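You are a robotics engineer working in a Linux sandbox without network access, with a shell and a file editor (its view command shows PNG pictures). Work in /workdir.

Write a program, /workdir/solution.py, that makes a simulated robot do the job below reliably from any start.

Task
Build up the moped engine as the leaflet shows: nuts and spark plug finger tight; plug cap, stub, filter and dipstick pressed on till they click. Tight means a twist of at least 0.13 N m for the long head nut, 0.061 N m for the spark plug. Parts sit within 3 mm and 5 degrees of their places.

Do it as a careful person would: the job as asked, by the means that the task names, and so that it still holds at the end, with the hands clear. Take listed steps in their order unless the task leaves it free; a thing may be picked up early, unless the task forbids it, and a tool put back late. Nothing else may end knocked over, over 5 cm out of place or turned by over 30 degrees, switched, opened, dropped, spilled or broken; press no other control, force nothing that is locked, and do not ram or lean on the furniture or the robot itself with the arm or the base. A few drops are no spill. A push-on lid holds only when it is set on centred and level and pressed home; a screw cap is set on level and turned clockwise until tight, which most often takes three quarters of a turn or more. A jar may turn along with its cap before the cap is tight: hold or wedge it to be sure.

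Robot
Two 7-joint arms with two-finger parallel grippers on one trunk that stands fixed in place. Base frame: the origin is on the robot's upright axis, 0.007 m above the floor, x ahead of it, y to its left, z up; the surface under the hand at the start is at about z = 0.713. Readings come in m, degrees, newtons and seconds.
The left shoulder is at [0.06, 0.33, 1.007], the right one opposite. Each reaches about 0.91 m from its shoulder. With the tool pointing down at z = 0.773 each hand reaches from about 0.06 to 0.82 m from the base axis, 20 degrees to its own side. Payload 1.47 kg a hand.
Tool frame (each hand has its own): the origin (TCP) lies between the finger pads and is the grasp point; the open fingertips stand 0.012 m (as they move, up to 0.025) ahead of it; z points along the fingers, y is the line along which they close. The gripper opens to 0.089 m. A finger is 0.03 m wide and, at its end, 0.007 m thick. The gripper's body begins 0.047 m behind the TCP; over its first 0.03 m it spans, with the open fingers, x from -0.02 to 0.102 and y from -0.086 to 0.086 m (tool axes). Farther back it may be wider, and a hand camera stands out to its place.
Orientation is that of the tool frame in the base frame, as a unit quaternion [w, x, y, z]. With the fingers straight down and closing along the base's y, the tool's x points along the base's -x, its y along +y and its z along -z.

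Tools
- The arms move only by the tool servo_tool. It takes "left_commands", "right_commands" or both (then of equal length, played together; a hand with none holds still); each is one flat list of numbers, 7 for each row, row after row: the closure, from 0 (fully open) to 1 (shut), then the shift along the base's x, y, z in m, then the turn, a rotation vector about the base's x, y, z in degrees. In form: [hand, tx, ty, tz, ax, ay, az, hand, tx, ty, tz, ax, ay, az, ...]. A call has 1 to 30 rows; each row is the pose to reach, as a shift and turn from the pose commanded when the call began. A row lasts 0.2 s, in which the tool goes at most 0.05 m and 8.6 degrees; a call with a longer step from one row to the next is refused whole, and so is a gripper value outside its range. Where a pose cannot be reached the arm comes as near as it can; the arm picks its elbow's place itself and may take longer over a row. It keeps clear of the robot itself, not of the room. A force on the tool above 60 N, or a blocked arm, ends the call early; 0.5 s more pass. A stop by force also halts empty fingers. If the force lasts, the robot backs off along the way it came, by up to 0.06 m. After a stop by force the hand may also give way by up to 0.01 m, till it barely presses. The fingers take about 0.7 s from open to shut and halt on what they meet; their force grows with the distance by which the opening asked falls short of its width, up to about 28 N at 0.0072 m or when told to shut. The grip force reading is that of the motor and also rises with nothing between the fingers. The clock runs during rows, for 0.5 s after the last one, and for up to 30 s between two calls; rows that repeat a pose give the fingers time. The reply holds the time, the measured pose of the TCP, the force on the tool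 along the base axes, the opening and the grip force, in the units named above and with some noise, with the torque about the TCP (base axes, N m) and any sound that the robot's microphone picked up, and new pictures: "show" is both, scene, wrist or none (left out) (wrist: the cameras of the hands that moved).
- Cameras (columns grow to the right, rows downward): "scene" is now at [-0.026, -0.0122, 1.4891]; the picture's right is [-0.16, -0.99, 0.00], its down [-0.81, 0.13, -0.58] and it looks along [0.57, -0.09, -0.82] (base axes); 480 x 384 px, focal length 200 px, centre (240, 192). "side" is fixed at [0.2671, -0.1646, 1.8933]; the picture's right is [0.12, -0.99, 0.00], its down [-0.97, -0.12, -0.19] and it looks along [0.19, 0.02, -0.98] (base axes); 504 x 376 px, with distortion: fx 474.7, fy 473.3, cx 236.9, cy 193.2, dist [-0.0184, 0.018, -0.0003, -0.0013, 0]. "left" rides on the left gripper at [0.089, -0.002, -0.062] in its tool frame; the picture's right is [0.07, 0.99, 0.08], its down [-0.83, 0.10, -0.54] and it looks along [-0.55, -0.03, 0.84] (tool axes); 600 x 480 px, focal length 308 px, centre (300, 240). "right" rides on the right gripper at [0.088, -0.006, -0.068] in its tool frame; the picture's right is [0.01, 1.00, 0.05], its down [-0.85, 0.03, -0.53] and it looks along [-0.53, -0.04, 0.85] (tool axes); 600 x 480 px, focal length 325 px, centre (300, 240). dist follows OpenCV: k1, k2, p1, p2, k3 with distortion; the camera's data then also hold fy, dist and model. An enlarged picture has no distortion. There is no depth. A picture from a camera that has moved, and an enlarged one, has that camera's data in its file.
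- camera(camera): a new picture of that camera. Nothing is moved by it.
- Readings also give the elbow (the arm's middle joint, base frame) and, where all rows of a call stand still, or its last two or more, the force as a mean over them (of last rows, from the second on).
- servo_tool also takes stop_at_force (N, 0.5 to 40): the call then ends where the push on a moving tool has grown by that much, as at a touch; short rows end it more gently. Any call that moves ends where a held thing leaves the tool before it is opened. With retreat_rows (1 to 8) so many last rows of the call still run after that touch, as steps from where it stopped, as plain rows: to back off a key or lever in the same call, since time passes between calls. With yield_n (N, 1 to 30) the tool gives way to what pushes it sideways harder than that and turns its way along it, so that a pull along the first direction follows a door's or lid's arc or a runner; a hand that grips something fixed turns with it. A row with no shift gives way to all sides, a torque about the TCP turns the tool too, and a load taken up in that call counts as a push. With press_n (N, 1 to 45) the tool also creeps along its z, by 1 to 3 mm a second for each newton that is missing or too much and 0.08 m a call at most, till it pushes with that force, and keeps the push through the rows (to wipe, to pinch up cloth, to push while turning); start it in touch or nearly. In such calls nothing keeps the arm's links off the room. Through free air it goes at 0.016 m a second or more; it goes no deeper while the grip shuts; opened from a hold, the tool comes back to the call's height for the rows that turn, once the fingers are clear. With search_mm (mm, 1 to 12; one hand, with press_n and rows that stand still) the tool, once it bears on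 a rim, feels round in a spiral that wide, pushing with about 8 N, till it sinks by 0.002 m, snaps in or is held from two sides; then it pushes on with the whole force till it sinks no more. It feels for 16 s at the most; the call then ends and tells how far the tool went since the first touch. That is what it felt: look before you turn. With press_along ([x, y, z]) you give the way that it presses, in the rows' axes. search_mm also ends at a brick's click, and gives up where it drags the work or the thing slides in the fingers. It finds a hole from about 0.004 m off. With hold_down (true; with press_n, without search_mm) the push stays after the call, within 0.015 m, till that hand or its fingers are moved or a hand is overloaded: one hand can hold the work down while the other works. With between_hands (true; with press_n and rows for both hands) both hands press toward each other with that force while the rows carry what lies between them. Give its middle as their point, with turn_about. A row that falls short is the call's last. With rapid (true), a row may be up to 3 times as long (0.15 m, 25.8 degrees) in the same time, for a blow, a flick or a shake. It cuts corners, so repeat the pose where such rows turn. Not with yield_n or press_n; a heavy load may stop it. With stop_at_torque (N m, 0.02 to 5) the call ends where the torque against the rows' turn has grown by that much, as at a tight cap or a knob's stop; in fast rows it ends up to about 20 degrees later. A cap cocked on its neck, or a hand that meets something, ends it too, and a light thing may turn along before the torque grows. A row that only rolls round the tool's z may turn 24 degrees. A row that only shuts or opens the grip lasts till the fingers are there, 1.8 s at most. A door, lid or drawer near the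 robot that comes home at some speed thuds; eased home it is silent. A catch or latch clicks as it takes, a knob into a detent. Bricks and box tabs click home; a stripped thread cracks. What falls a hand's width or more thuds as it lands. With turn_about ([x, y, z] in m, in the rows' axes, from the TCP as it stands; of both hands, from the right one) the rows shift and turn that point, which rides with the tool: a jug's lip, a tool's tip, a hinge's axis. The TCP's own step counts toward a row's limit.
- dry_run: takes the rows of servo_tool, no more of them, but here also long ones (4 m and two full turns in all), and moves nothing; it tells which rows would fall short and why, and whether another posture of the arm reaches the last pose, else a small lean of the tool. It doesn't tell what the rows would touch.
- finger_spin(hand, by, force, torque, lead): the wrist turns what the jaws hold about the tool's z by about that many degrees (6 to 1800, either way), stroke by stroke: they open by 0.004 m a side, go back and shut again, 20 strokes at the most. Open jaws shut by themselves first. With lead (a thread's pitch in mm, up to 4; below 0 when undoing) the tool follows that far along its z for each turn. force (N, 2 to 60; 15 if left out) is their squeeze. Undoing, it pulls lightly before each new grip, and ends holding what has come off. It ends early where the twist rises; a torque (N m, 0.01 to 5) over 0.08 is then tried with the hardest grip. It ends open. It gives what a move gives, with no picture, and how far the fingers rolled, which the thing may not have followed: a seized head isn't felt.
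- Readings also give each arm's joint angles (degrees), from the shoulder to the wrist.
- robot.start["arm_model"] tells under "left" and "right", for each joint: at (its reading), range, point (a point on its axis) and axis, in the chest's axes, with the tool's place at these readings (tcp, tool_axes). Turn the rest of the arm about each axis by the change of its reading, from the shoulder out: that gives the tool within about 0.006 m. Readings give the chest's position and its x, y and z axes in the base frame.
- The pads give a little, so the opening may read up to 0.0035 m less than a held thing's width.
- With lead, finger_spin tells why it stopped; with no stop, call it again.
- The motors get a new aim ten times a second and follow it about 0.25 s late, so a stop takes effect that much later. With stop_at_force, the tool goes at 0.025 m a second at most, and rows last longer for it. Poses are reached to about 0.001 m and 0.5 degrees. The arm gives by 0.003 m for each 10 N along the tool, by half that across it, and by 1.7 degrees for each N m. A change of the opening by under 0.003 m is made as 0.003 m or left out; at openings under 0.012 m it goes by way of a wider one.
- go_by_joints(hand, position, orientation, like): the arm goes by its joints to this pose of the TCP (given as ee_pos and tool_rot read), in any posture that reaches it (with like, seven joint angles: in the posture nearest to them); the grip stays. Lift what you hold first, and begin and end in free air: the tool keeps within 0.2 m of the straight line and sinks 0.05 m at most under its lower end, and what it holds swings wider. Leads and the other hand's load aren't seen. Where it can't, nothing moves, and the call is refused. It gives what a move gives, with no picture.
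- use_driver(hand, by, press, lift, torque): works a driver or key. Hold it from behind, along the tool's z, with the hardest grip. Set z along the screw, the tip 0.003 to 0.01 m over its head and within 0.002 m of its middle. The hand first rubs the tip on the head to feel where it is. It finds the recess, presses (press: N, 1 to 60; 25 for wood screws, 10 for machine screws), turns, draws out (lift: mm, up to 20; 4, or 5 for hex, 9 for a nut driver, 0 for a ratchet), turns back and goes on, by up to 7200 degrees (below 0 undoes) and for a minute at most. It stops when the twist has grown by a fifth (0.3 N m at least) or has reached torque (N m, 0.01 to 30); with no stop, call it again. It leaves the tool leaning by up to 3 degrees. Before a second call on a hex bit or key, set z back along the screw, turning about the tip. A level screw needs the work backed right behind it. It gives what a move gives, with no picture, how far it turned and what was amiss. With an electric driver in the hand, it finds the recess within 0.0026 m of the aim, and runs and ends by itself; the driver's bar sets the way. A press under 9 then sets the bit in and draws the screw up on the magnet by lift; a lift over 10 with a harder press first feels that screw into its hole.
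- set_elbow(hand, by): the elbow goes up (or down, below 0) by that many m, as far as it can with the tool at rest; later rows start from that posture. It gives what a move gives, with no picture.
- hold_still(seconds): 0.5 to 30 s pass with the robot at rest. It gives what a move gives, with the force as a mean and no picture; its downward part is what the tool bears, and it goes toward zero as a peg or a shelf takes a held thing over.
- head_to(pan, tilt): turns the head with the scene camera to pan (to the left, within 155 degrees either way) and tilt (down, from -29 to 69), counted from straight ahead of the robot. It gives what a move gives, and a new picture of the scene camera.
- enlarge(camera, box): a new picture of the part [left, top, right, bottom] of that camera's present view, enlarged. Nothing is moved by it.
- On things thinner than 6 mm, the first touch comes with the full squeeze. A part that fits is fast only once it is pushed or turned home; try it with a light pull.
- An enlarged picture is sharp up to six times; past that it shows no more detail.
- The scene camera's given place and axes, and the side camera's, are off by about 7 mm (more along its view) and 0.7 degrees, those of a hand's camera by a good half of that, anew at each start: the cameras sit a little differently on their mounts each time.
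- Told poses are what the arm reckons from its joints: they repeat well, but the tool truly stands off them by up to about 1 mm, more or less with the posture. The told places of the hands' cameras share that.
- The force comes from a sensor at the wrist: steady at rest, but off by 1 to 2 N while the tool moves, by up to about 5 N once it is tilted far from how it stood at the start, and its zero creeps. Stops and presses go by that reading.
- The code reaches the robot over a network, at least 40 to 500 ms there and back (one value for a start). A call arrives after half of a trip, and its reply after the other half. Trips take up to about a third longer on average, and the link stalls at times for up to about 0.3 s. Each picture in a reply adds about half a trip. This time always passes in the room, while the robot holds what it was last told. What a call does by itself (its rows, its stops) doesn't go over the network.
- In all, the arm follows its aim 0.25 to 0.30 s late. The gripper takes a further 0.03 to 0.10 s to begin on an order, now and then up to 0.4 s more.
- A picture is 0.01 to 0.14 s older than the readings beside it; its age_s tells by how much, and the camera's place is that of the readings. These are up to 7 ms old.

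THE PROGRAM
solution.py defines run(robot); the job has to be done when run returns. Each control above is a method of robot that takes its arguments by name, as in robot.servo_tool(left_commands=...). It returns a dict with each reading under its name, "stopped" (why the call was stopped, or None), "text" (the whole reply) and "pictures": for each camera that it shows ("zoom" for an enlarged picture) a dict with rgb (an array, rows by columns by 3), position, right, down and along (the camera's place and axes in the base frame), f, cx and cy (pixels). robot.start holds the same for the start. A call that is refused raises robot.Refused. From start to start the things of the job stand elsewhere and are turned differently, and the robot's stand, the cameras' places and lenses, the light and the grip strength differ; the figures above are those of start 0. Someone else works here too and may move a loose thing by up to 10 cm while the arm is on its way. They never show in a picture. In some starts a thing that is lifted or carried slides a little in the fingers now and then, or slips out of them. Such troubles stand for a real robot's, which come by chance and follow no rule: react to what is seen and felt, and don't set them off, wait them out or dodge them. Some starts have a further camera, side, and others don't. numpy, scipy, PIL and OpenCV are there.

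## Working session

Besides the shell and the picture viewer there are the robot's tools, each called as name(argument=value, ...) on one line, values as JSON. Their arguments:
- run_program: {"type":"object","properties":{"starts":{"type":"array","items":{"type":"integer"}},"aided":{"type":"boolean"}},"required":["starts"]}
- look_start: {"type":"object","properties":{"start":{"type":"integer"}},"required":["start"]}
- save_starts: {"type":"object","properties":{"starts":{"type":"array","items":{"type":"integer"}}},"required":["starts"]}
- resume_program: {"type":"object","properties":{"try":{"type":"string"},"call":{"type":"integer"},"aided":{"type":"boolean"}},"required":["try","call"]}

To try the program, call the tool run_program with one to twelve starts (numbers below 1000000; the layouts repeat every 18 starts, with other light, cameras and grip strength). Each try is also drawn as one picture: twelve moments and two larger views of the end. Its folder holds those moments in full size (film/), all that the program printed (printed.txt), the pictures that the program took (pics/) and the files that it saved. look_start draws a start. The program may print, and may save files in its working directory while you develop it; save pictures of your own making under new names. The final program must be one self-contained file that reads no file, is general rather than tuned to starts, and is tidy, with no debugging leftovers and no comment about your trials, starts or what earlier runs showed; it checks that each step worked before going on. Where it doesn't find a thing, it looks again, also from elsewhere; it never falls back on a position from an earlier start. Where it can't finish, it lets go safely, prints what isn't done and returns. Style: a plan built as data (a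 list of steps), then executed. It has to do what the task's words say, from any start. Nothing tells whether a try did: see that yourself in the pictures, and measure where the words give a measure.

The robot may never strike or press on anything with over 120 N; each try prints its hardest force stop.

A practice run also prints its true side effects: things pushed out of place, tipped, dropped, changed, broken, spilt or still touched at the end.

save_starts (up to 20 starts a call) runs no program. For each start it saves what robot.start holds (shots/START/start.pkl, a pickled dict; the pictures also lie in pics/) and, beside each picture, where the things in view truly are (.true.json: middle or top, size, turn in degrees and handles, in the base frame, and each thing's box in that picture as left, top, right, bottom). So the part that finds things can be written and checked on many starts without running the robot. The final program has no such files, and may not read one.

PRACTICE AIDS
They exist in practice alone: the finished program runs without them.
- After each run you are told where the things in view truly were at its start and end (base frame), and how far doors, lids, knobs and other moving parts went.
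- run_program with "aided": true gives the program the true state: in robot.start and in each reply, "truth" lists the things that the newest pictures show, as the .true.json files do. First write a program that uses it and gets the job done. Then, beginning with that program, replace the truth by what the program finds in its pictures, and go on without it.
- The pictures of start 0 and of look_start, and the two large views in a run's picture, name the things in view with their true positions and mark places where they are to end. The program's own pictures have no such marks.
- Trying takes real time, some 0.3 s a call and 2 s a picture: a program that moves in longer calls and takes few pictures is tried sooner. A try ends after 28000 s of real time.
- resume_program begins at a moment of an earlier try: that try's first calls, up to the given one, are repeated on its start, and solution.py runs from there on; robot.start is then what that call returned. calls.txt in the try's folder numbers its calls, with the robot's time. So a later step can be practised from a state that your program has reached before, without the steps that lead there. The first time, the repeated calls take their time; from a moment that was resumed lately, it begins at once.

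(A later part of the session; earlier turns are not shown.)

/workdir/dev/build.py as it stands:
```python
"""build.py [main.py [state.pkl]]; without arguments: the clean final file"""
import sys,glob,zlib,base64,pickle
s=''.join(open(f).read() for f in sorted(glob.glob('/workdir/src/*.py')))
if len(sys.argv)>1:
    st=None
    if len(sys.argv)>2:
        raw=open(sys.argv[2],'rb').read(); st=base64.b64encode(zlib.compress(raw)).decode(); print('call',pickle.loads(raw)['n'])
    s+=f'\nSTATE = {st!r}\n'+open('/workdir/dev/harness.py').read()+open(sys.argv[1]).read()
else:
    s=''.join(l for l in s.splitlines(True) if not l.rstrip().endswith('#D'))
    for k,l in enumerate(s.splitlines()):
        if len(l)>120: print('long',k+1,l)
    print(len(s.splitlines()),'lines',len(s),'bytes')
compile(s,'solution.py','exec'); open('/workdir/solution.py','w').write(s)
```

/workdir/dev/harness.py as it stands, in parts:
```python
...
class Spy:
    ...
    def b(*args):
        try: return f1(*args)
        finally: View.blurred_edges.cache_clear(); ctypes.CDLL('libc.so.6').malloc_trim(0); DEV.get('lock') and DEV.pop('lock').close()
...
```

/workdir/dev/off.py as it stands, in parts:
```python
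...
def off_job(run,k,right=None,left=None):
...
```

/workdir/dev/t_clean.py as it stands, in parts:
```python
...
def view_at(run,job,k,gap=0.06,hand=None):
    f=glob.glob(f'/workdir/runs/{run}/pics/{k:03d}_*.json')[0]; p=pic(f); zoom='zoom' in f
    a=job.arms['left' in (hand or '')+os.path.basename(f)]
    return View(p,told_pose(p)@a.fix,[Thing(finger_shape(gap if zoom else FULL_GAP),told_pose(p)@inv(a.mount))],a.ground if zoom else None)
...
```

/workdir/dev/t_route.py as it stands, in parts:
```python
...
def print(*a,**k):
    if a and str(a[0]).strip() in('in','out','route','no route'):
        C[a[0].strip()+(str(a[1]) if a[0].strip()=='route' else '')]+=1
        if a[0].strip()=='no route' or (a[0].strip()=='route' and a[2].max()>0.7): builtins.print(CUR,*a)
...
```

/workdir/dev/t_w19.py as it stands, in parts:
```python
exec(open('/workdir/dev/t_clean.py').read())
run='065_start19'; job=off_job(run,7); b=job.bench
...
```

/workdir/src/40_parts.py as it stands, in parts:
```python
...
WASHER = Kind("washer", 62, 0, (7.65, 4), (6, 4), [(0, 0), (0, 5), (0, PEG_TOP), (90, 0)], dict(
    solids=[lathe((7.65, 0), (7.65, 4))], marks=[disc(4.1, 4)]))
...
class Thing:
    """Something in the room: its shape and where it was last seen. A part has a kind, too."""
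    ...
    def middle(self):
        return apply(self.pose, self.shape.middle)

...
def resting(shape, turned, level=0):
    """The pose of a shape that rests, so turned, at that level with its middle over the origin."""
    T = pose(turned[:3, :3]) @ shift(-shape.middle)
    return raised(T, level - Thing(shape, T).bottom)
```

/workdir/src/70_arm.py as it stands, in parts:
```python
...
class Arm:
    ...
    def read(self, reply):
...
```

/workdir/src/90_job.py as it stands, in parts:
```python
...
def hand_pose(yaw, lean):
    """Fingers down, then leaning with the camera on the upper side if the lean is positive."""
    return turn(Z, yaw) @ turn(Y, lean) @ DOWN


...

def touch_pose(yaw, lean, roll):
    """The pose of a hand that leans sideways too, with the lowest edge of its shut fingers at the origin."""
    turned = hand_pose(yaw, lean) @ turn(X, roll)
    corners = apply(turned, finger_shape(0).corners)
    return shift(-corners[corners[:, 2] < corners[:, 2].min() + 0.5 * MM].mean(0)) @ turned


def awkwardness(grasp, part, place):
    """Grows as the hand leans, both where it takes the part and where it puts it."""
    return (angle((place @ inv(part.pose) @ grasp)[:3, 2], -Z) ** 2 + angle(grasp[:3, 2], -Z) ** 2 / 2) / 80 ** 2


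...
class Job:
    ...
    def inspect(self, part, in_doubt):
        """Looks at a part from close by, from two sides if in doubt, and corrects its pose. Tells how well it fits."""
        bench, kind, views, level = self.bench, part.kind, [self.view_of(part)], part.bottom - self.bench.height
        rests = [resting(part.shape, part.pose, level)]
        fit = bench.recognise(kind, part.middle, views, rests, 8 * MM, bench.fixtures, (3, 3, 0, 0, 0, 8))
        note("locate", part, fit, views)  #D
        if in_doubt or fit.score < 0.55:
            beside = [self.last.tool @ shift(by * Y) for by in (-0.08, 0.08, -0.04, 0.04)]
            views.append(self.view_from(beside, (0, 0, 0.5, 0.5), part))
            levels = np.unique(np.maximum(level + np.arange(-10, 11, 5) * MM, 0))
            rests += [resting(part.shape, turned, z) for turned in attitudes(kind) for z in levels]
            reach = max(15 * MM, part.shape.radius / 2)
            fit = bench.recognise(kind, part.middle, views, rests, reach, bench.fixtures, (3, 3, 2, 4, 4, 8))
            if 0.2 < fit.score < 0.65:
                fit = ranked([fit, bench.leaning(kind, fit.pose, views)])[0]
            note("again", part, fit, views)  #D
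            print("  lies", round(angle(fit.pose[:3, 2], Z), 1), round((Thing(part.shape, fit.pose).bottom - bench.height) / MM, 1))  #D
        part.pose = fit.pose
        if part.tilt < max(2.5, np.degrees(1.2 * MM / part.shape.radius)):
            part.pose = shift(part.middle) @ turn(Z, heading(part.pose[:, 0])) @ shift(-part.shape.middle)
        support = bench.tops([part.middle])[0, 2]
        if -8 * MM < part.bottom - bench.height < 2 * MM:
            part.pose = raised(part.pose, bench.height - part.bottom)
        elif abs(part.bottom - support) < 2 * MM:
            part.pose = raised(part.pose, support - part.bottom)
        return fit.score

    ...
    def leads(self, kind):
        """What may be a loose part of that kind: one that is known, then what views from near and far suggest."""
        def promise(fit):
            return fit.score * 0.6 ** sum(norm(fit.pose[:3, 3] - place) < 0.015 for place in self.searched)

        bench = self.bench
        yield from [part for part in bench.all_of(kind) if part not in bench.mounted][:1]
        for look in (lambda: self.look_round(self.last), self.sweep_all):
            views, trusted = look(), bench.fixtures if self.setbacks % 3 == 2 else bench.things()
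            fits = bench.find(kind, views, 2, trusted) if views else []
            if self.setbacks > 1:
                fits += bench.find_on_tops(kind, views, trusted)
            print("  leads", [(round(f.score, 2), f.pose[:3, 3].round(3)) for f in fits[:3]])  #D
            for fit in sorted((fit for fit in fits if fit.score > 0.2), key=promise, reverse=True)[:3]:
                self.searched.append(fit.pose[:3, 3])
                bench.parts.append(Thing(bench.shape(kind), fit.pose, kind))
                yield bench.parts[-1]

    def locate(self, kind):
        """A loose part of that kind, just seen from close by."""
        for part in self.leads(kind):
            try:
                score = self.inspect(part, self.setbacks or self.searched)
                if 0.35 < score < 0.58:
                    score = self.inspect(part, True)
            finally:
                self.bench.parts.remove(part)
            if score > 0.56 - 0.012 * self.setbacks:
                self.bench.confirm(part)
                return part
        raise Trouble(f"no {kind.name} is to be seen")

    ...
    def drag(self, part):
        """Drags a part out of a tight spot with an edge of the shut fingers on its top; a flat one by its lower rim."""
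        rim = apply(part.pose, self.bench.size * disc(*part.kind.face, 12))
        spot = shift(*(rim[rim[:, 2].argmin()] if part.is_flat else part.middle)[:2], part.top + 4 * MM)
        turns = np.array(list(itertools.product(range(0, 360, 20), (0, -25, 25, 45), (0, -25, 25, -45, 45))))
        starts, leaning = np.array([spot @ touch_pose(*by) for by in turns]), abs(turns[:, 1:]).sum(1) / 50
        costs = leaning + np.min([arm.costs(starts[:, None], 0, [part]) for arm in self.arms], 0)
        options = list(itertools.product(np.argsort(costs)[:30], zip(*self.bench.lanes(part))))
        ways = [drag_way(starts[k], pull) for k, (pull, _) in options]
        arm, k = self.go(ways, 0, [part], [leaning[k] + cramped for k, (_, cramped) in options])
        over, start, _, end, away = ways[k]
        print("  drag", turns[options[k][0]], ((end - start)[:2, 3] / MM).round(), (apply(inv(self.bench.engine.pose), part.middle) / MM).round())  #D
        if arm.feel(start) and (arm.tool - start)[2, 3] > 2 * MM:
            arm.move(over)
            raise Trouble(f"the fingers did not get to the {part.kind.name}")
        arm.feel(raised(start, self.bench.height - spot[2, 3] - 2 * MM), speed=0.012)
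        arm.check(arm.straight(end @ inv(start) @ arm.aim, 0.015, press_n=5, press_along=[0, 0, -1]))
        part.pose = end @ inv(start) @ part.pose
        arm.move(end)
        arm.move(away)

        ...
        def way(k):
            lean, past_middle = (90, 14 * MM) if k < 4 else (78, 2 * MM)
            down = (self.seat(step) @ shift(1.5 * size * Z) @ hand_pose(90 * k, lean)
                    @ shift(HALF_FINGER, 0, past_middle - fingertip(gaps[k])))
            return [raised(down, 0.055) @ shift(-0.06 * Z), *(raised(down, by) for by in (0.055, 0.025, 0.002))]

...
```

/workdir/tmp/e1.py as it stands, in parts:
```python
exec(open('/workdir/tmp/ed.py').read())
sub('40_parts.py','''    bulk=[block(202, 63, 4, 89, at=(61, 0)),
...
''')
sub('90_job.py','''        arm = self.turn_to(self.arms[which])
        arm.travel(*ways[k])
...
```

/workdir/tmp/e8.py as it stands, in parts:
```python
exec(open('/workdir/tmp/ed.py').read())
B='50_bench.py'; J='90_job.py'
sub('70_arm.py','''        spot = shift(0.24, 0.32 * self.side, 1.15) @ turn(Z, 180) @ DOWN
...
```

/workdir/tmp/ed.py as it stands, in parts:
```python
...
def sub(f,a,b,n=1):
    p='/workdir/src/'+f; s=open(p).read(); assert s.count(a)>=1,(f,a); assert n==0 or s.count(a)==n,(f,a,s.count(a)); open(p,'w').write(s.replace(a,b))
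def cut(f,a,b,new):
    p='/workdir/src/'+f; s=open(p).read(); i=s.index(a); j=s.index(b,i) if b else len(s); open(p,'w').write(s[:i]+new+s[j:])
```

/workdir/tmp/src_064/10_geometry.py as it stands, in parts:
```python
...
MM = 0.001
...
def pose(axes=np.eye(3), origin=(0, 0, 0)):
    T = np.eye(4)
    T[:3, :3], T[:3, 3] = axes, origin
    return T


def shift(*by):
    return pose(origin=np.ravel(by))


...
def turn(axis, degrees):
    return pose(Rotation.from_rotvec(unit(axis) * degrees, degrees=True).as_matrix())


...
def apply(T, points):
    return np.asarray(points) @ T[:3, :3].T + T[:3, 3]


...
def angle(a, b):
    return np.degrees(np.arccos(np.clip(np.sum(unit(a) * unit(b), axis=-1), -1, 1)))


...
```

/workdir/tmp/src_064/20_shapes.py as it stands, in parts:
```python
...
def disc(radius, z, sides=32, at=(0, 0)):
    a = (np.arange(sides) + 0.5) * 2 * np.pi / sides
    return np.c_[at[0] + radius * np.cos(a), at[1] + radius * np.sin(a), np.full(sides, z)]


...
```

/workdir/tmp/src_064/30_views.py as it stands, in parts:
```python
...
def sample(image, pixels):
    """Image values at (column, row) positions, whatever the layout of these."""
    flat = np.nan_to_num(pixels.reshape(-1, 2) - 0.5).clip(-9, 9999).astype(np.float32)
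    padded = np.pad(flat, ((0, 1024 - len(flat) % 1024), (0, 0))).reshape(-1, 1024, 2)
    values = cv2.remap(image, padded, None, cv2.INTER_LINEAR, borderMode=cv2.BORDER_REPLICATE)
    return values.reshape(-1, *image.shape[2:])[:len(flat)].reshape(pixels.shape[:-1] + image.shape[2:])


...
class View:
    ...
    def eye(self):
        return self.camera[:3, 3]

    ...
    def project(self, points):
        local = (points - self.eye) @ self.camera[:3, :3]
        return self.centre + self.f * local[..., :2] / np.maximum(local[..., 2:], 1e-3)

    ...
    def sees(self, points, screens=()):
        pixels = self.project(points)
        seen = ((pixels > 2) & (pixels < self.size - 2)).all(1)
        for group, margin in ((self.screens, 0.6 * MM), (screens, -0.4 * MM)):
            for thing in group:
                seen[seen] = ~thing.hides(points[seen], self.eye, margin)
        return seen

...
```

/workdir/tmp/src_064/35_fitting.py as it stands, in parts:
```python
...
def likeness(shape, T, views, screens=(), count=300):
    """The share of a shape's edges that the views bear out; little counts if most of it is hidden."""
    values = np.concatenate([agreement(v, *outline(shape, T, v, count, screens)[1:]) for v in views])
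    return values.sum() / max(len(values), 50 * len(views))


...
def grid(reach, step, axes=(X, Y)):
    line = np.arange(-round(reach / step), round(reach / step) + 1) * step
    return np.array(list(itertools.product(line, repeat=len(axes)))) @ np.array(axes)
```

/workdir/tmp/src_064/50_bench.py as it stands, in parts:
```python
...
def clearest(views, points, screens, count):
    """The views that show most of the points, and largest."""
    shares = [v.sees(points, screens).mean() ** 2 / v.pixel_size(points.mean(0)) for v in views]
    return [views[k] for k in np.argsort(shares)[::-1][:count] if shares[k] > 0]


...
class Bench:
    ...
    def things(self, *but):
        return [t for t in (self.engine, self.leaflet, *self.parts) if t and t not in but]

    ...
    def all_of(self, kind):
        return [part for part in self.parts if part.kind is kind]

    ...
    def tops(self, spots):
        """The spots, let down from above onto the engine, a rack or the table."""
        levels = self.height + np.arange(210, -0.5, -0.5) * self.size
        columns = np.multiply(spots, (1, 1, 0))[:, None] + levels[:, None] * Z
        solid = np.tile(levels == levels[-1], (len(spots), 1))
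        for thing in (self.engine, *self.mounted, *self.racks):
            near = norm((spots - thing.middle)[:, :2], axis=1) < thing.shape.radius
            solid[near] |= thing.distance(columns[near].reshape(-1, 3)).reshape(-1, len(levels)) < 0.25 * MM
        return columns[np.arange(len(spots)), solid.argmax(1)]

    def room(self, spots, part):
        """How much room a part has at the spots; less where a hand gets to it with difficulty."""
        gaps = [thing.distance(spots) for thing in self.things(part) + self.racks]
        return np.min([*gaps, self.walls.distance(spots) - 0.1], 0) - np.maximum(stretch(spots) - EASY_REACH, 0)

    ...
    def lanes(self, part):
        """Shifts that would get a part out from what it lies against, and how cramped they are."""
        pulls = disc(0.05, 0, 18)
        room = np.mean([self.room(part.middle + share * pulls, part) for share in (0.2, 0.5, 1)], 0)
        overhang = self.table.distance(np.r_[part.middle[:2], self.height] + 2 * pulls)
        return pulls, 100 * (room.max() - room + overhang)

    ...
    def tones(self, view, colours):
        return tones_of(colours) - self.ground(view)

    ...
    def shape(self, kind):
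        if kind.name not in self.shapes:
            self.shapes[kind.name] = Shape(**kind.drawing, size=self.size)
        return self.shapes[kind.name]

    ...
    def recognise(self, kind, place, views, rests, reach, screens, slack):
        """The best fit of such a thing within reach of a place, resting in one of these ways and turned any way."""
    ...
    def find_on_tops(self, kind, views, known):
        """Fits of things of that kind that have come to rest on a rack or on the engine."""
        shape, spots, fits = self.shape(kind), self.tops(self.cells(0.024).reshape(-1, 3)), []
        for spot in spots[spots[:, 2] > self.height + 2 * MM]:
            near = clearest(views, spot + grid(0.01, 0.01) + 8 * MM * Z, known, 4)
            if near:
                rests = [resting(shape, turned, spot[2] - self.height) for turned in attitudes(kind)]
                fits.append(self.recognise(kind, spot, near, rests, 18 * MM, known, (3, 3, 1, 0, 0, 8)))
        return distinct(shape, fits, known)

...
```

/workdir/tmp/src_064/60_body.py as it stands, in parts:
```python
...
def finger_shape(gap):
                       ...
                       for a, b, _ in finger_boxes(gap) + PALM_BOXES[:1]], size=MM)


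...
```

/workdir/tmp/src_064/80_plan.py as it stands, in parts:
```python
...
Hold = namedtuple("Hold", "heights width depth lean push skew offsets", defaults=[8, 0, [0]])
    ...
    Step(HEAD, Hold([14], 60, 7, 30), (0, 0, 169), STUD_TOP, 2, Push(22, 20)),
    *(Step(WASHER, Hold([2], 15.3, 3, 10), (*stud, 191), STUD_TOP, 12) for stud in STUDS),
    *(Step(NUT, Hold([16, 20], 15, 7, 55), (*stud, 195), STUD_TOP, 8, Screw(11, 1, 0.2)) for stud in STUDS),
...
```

View /workdir/tmp/a.png

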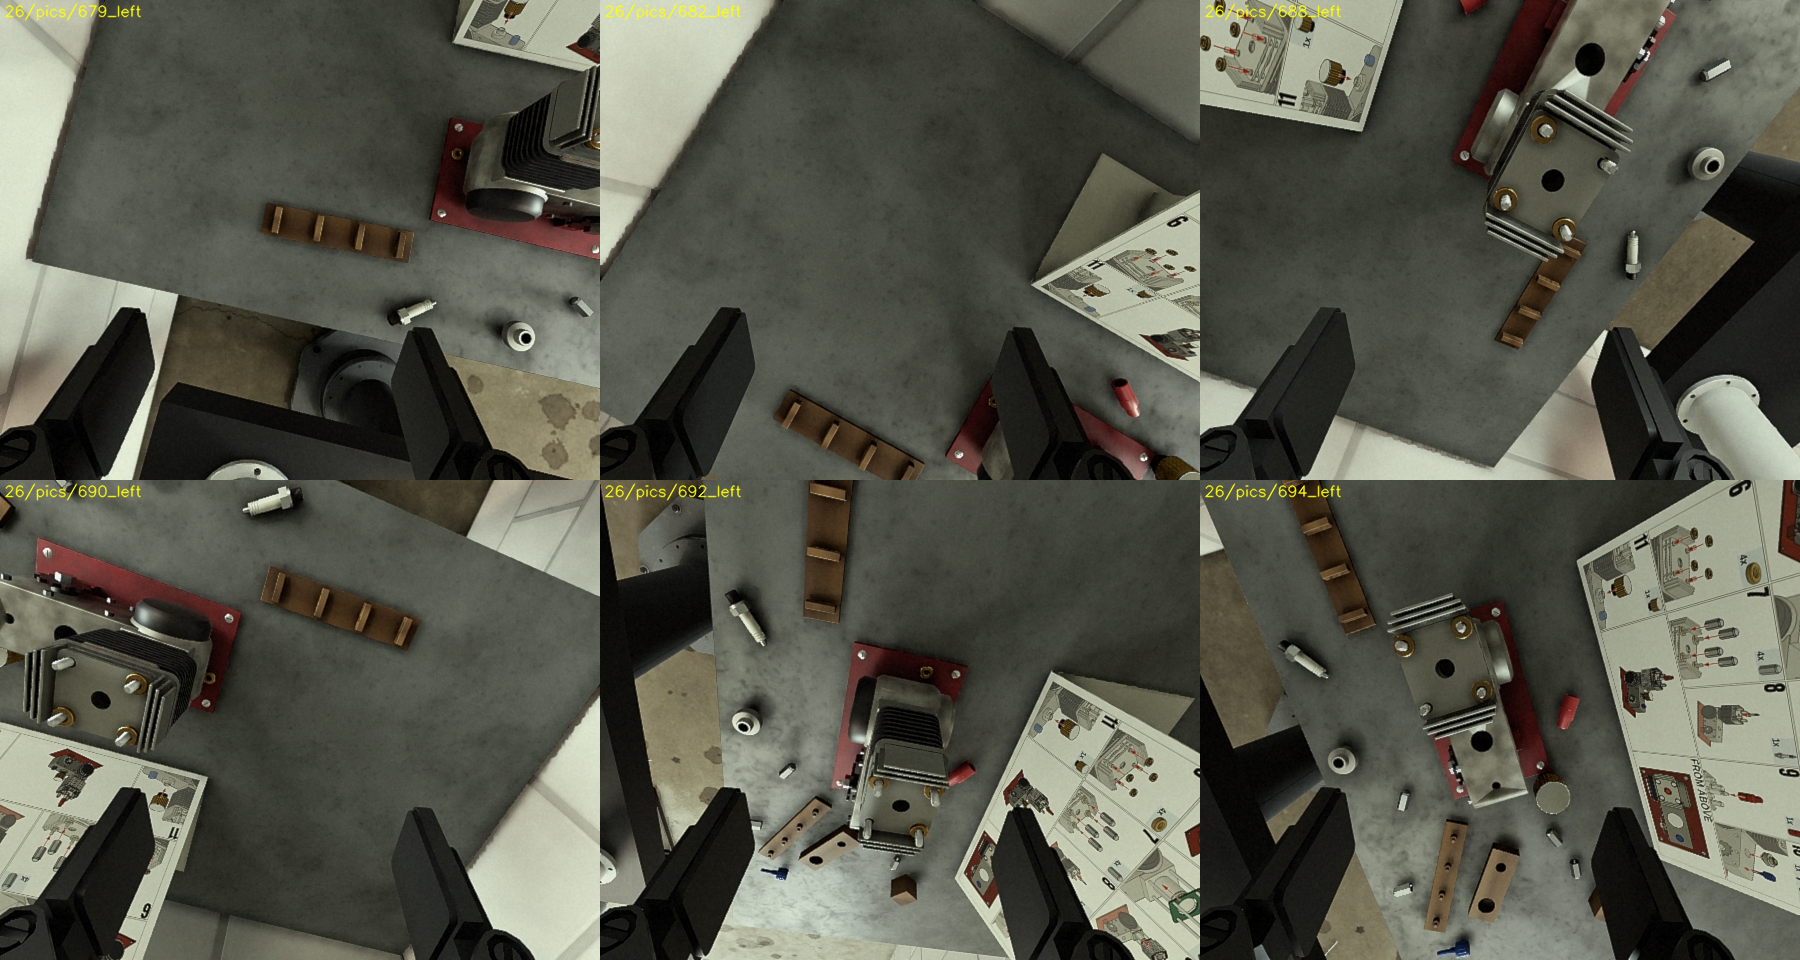

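```bash
cd /workdir && cat > dev/t_w26.py <<'E'
exec(open('/workdir/dev/t_clean.py').read())
run='065_start26'; job=off_job(run,7); b=job.bench
V=[view_at(run,job,k) for k in (659,661,663,665,667,670,672,674,679,682,684,686,688,690,692,694)]
b.parts=[p for p in b.parts if p in b.mounted or p.kind is not WASHER]
sh=b.shape(WASHER); spot=apply(b.engine.pose,np.array([-47,27,4])*b.size); print(spot)
known=b.things(); near=clearest(V,spot+grid(0.01,0.01)+8*MM*Z,known,4); print([V.index(v) for v in near])
fit=b.recognise(WASHER,spot,near,[resting(sh,np.eye(4),4*b.size)],18*MM,known,(3,3,1,0,0,8)); print(fit.score,apply(inv(b.engine.pose),fit.pose[:3,3])/b.size,likeness(sh,fit.pose,near,known))
face = apply(fit.pose, b.size * disc(*WASHER.face, 12))
for v in near:
    t=b.tones(v, sample(v.smooth, v.project(face[v.sees(face, known)]))); print(len(t),t.mean(0).round(2),np.angle(t[:,1]+1j*t[:,2],deg=True).round(),likeness(sh,fit.pose,[v],known))
t=time.time();print([(round(f.score,2),(apply(inv(b.engine.pose),f.pose[:3,3])/b.size).round().tolist(),round(angle(f.pose[:3,2],Z))) for f in b.find_on_tops(WASHER,V,known)[:8]],time.time()-t)
E
OMP_NUM_THREADS=1 python dev/t_w26.py; sed -n '/DROPPED/,$p' runs/065_start26/log.txt | head -n 8 | cut -c1-100; cat src/35_fitting.py | sed -n 1,104p
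```

```text
[0.5641 0.1796 0.7287]
[14, 8, 13, 10]
0.595681369762528 [-44.1862  21.4285   4.0385] 0.595681369762528
10 [-0.7   0.27  0.35] [47. 53. 56. 55. 54. 51. 52. 53. 49. 46.] 0.5365420199125507
10 [-0.39  0.3   0.33] [45. 42. 45. 47. 49. 53. 53. 44. 51. 50.] 0.6665890896520333
10 [-0.26  0.25  0.33] [50. 51. 52. 55. 55. 57. 48. 50. 51. 51.] 0.7446917184723688
4 [-0.42  0.16  0.08] [23. 26. 28. 46.] 0.04468830554527823
[(np.float64(0.56), [290.0, -38.0, 17.0], 0), (np.float64(0.42), [302.0, -129.0, 4.0], 0), (np.float64(0.41), [24.0, 24.0, 207.0], 0), (np.float64(0.35), [-23.0, 24.0, 206.0], 0), (np.float64(0.31), [337.0, -104.0, 20.0], 90), (np.float64(0.3), [21.0, 24.0, 197.0], 90), (np.float64(0.3), [260.0, -107.0, 5.0], 0), (np.float64(0.3), [-247.0, -133.0, 21.0], 90)] 59.59569454193115
  DROPPED -54 43 120
Setback: dropped.
  out [ 5.  5. 39.]
  n0304_065_locate 0.00 [ 3.  -0.1  0. ] 
  n0307_066_again 0.00 [15.4  6.3 11. ] 
  lies 93.6 5.1
  leads [(np.float64(0.42), array([0.421, 0.382, 0.741])), (np.float64(0.37), array([0.44 , 0.302, 0
  n0322_067_locate 0.22 [2.2 3.9 0. ] 
# ---------------------------------------------------------------- fitting shapes to pictures

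Fit = namedtuple("Fit", "pose score growth")


def outline(shape, T, view, count, screens=()):
    """Points of a shape's edges that a view shows: in the base frame, in pixels, and the edges' normals there."""
    drawn = (shape, shape.tipped, shape.tipped.tipped)[round(1 - T[2, 2])]
    points, directions = drawn.contour(apply(inv(T), view.eye), count)
    points, directions = apply(T, points), directions @ T[:3, :3].T
    seen = view.sees(points, screens)
    points, pixels = points[seen], view.project(points[seen])
    along = unit(view.project(points + 0.1 * MM * directions[seen]) - pixels)
    return points, pixels, along[:, ::-1] * (1, -1)


def nearest_edges(view, pixels, normals, reach):
    """How far along each normal the picture has an edge (pixels), and how clear that edge is (0 to 1)."""
    step = max(0.6, reach / 12)
    offsets = np.arange(-np.ceil(reach / step) - 2, np.ceil(reach / step) + 3) * step
    across = pixels[:, None] + offsets[:, None] * normals[:, None]
    aside = np.linspace(-3, 3, 5)[:, None, None, None] * (normals[:, None, ::-1] * (1, -1))
    profile = sample(view.smooth, across + aside).mean(0)
    slope = norm(profile[:, 2:] - profile[:, :-2], axis=2) / (2 * step)
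    before, here, after = slope[:, :-2], slope[:, 1:-1], slope[:, 2:]
    clarity = here ** 2 / (here ** 2 + view.grain ** 2)
    merit = clarity * here ** 0.4 * np.exp(-1.5 * (offsets[2:-2] / reach) ** 2) * ((here >= before) & (here > after))
    best = np.arange(len(pixels)), merit.argmax(1)
    vertex = (after - before)[best] / np.maximum(2 * (2 * here - before - after)[best], 1e-9)
    return offsets[2:-2][best[1]] + step * vertex.clip(-1, 1), clarity[best] * (merit[best] > 0)


def doubled(normals):
    return np.c_[normals[:, 0] ** 2 - normals[:, 1] ** 2, 2 * normals[:, 0] * normals[:, 1]]


def agreement(view, pixels, normals):
    """For each point, how well the picture's edges run the way that the normals ask (-1 to 1)."""
    return np.sum(sample(view.edges, pixels) * doubled(normals), 1)


def likeness(shape, T, views, screens=(), count=300):
    """The share of a shape's edges that the views bear out; little counts if most of it is hidden."""
    values = np.concatenate([agreement(v, *outline(shape, T, v, count, screens)[1:]) for v in views])
    return values.sum() / max(len(values), 50 * len(views))


def by_evenness(shape, fit, views, screens):
    """The fit, marked down if the views bear out only its edges of one direction, as any straight line would."""
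    weakest = []
    for view in views:
        _, pixels, normals = outline(shape, fit.pose, view, 300, screens)
        if len(pixels) > 20:
            weights = (normals @ disc(1, 0, 24)[:, :2].T) ** 4
            weakest.append(min(agreement(view, pixels, normals) @ weights / (weights.sum(0) + 1)))
    evenness = np.mean(weakest or [0]) / max(fit.score, 0.1)
    return fit._replace(score=fit.score * np.interp(evenness, (0, 0.55), (0.6, 1)))


def refine(shape, T, views, slack, reach=2.5 * MM, screens=(), axes=np.eye(3), growth=0.0, count=300):
    """Moves a shape onto the pictures' edges. Slack is how far it may shift (mm) and turn (degrees) by the axes."""
    spread = np.r_[np.multiply(slack[:3], MM), np.radians(slack[3:]), growth]
    moved, size = np.zeros(7), 1.0
    for window in np.r_[reach, np.geomspace(reach, 0.45 * MM, 6), 0.45 * MM]:
        centre, rows, misses = apply(T, shape.middle), [np.eye(7)], [-moved]
        for view in views:
            points, pixels, normals = outline(shape, T, view, count, screens)
            if len(points) < 3:
                continue
            span = max(window / view.pixel_size(centre), 1.8)
            miss, clarity = nearest_edges(view, pixels, normals, span)
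            motions = [*axes.T[:, None], *np.cross(axes.T[:, None], points - centre), points - T[:3, 3]]
            rates = np.array([np.sum((view.project(points + 1e-5 * m) - pixels) * normals, 1) / 1e-5 for m in motions])
            noise = np.hypot(0.8, 0.25 * MM / view.pixel_size(centre))
            weight = np.sqrt(clarity / (1 + (3 * miss / span) ** 2)) / noise
            rows.append(rates.T * spread * weight[:, None])
            misses.append(miss * weight)
        step = np.linalg.lstsq(np.concatenate(rows), np.concatenate(misses), rcond=None)[0]
        moved += step
        step = step * spread
        size *= 1 + step[6]
        change = pose(Rotation.from_rotvec(axes @ step[3:6]).as_matrix(), axes @ step[:3])
        T = about(centre, change) @ T @ pose(np.eye(3) * (1 + step[6]))
    return Fit(pose(T[:3, :3] / size, T[:3, 3]), likeness(shape, T, views, screens, max(count, 300)), size)


def search(shape, poses, offsets, views, blur, screens=(), count=90):
    """Tries each pose at each offset; returns the poses at their best offsets as fits, the likeliest first."""
    scores, counted = np.zeros((len(poses), len(offsets))), np.zeros(len(poses))
    for view in views:
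        field = view.blurred_edges(np.clip(round(2 * np.log2(blur / view.pixel_size(poses[0][:3, 3]))) / 2, -1, 5))
        lens = view.lens
        moves = (offsets @ lens).T.astype(np.float32)
        for k, T in enumerate(poses):
            points, _, normals = outline(shape, T, view, count, screens)
            if len(points):
                u, v, w = (m[:, None] + p for m, p in zip(moves, ((points - view.eye) @ lens).T.astype(np.float32)))
                found = cv2.remap(field, u / w, v / w, cv2.INTER_NEAREST).reshape(len(offsets), -1)
                scores[k] += found @ doubled(normals).ravel().astype(np.float32)
                counted[k] += len(points)
    scores /= np.maximum(counted, 0.2 * count * len(views))[:, None]
    return [Fit(shift(offsets[scores[k].argmax()]) @ poses[k], scores[k].max(), 1) for k in np.argsort(-scores.max(1))]
```

```bash
cd /workdir && cat > tmp/e2.py <<'E'
exec(open('/workdir/tmp/ed.py').read())
sub('50_bench.py','"""The spots, let down from above onto the engine, a rack or the table."""','"""The spots, let down onto the engine, a rack or the table."""')
sub('50_bench.py','''        solid = np.tile(levels == levels[-1], (len(spots), 1))
''','''        solid = np.zeros(columns.shape[:2], bool)
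''')
sub('50_bench.py','''        return columns[np.arange(len(spots)), solid.argmax(1)]''','''        return columns[np.arange(len(spots)), (solid & (levels < spots[:, 2:]) | (levels == levels[-1])).argmax(1)]''')
sub('50_bench.py','''        """Fits of things of that kind that have come to rest on a rack or on the engine."""
        shape, spots, fits = self.shape(kind), self.tops(self.cells(0.024).reshape(-1, 3)), []
''','''        """Fits of things of that kind that have come to rest on a rack, on the engine or on its base plate."""
        shape, cells, fits = self.shape(kind), self.cells(0.024).reshape(-1, 3), []
        spots = np.unique(self.tops(np.r_[cells + Z, cells + 8 * MM * Z]), axis=0)
''')
sub('90_job.py','bench.tops([part.middle])[0, 2]','bench.tops(part.middle[None] + 2 * MM * Z)[0, 2]')
sub('90_job.py','''        """What may be a loose part of that kind: one that is known, then what views from near and far suggest."""''',
'''        """What may be a loose part of that kind, and whether it is in doubt: a known one, then what views suggest."""''')
sub('90_job.py','yield from [part for part in bench.all_of(kind) if part not in bench.mounted][:1]','yield from [(part, self.setbacks > 0) for part in bench.all_of(kind) if part not in bench.mounted][:1]')
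sub('90_job.py','''                self.searched.append(fit.pose[:3, 3])
                bench.parts.append(Thing(bench.shape(kind), fit.pose, kind))
                yield bench.parts[-1]
''','''                bench.parts.append(Thing(bench.shape(kind), fit.pose, kind))
                yield bench.parts[-1], True
                self.searched.append(fit.pose[:3, 3])
''')
sub('90_job.py','''        for part in self.leads(kind):
            try:
                score = self.inspect(part, self.setbacks or self.searched)''','''        for part, in_doubt in self.leads(kind):
            try:
                score = self.inspect(part, in_doubt)''')
sub('90_job.py','''            if score > 0.56 - 0.012 * self.setbacks:
''','''            is_loose = all(norm(part.middle - other.middle) > 10 * MM for other in self.bench.mounted)
            if is_loose and score > 0.56 - 0.012 * self.setbacks:
''')
sub('90_job.py','''"""Drags a part out of a tight spot with an edge of the shut fingers on its top; a flat one by its lower rim."""
        rim = apply(part.pose, self.bench.size * disc(*part.kind.face, 12))
        spot = shift(*(rim[rim[:, 2].argmin()] if part.is_flat else part.middle)[:2], part.top + 4 * MM)
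''','''"""Drags a part out of a tight spot with an edge of the shut fingers on its top; a low one by its free rim."""
        rim = apply(part.pose, self.bench.size * disc(*part.kind.face, 12))
        free = rim[np.argmax(self.bench.room(rim, part) - 10 * rim[:, 2])]
        is_low = part.is_flat or part.top - part.bottom < 10 * MM
        spot = shift(*(free if is_low else part.middle)[:2], part.top + 4 * MM)
''')
sub('80_plan.py','Hold([2], 15.3, 3, 10)','Hold([2], 15.3, 3.8, 10)')
E
python tmp/e2.py && cat > dev/t_w28.py <<'E'
exec(open('/workdir/dev/t_clean.py').read())
run='065_start28'; job=off_job(run,8); b=job.bench
p=[p for p in b.all_of(WASHER) if p not in b.mounted][0]; print(p.middle,p.tilt,[(o.kind.name,o.middle.round(3)) for o in b.parts if norm(o.middle-p.middle)<0.08],len(b.unexplored))
for a in job.arms:
    a.set_gap=lambda g,a=a:setattr(a,'gap',g); a.move=lambda T:None; a.feel=lambda *x,**k:False; a.straight=lambda *x,**k:''
try: job.drag(p)
except Trouble as e: print(e)
E
OMP_NUM_THREADS=1 python dev/t_w28.py & OMP_NUM_THREADS=1 python dev/t_w26.py | tail -n 1; wait
```

```text
[ 0.4897 -0.0077  0.7242] 0.0 [('washer', array([ 0.49 , -0.008,  0.724])), ('air filter', array([ 0.483, -0.031,  0.744]))] 0
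there is no room for a hand
[(np.float64(0.6), [-44.0, 21.0, 4.0], 0), (np.float64(0.56), [290.0, -38.0, 17.0], 0), (np.float64(0.42), [302.0, -129.0, 4.0], 0), (np.float64(0.41), [24.0, 24.0, 207.0], 0), (np.float64(0.35), [-23.0, 24.0, 206.0], 0), (np.float64(0.31), [337.0, -104.0, 20.0], 90), (np.float64(0.3), [21.0, 24.0, 197.0], 90), (np.float64(0.3), [260.0, -107.0, 5.0], 0)] 81.06510853767395
```

```bash
cd /workdir && cat > tmp/e3.py <<'E'
exec(open('/workdir/tmp/ed.py').read())
cut('90_job.py','def touch_pose(','def awkwardness','''def touch_pose(yaw, lean, roll, away):
    """A hand that leans sideways too, with its shut fingers' lowest edge on the origin and mostly off that way."""
    turned = hand_pose(yaw, lean) @ turn(X, roll)
    corners = apply(turned, finger_shape(0).corners)
    edge = corners[corners[:, 2] < corners[:, 2].min() + 0.5 * MM]
    return shift(-0.35 * edge.mean(0) - 0.65 * edge[np.argmin(edge @ away)]) @ turned


''')
sub('90_job.py','''        starts, leaning = np.array([spot @ touch_pose(*by) for by in turns]), abs(turns[:, 1:]).sum(1) / 50
''','''        lanes, leaning = self.bench.lanes(part), abs(turns[:, 1:]).sum(1) / 50
        starts = np.array([spot @ touch_pose(*by, lanes[0][0]) for by in turns])
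''')
sub('90_job.py','zip(*self.bench.lanes(part))','lanes')
sub('50_bench.py','''"""Shifts that would get a part out from what it lies against, and how cramped they are."""''','''"""Shifts that would get a part out from what it lies against, and how cramped each is; the best first."""''')
sub('50_bench.py','return pulls, 100 * (room.max() - room + overhang)','return sorted(zip(pulls, 100 * (room.max() - room + overhang)), key=lambda lane: lane[1])')
E
python tmp/e3.py && OMP_NUM_THREADS=1 python dev/t_w28.py; sed -n '/def drag(self/,/def insert/p' src/90_job.py
```

```text
[ 0.4897 -0.0077  0.7242] 0.0 [('washer', array([ 0.49 , -0.008,  0.724])), ('air filter', array([ 0.483, -0.031,  0.744]))] 0
  in [ 0.  0. 20.]
  drag [240   0   0] [17. 47.] [  28. -142.    1.]
    def drag(self, part):
        """Drags a part out of a tight spot with an edge of the shut fingers on its top; a low one by its free rim."""
        rim = apply(part.pose, self.bench.size * disc(*part.kind.face, 12))
        free = rim[np.argmax(self.bench.room(rim, part) - 10 * rim[:, 2])]
        is_low = part.is_flat or part.top - part.bottom < 10 * MM
        spot = shift(*(free if is_low else part.middle)[:2], part.top + 4 * MM)
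        turns = np.array(list(itertools.product(range(0, 360, 20), (0, -25, 25, 45), (0, -25, 25, -45, 45))))
        lanes, leaning = self.bench.lanes(part), abs(turns[:, 1:]).sum(1) / 50
        starts = np.array([spot @ touch_pose(*by, lanes[0][0]) for by in turns])
        costs = leaning + np.min([arm.costs(starts[:, None], 0, [part]) for arm in self.arms], 0)
        options = list(itertools.product(np.argsort(costs)[:30], lanes))
        ways = [drag_way(starts[k], pull) for k, (pull, _) in options]
        arm, k = self.go(ways, 0, [part], [leaning[k] + cramped for k, (_, cramped) in options])
        over, start, _, end, away = ways[k]
        print("  drag", turns[options[k][0]], ((end - start)[:2, 3] / MM).round(), (apply(inv(self.bench.engine.pose), part.middle) / MM).round())  #D
        if arm.feel(start) and (arm.tool - start)[2, 3] > 2 * MM:
            arm.move(over)
            raise Trouble(f"the fingers did not get to the {part.kind.name}")
        arm.feel(raised(start, self.bench.height - spot[2, 3] - 2 * MM), speed=0.012)
        arm.check(arm.straight(end @ inv(start) @ arm.aim, 0.015, press_n=5, press_along=[0, 0, -1]))
        part.pose = end @ inv(start) @ part.pose
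        arm.move(end)
        arm.move(away)

    def insert(self, arm, step, turned):
```

```bash
cd /workdir && python dev/build.py dev/m_drop4.py && python -c "import solution"
```

```text
(no output)
```

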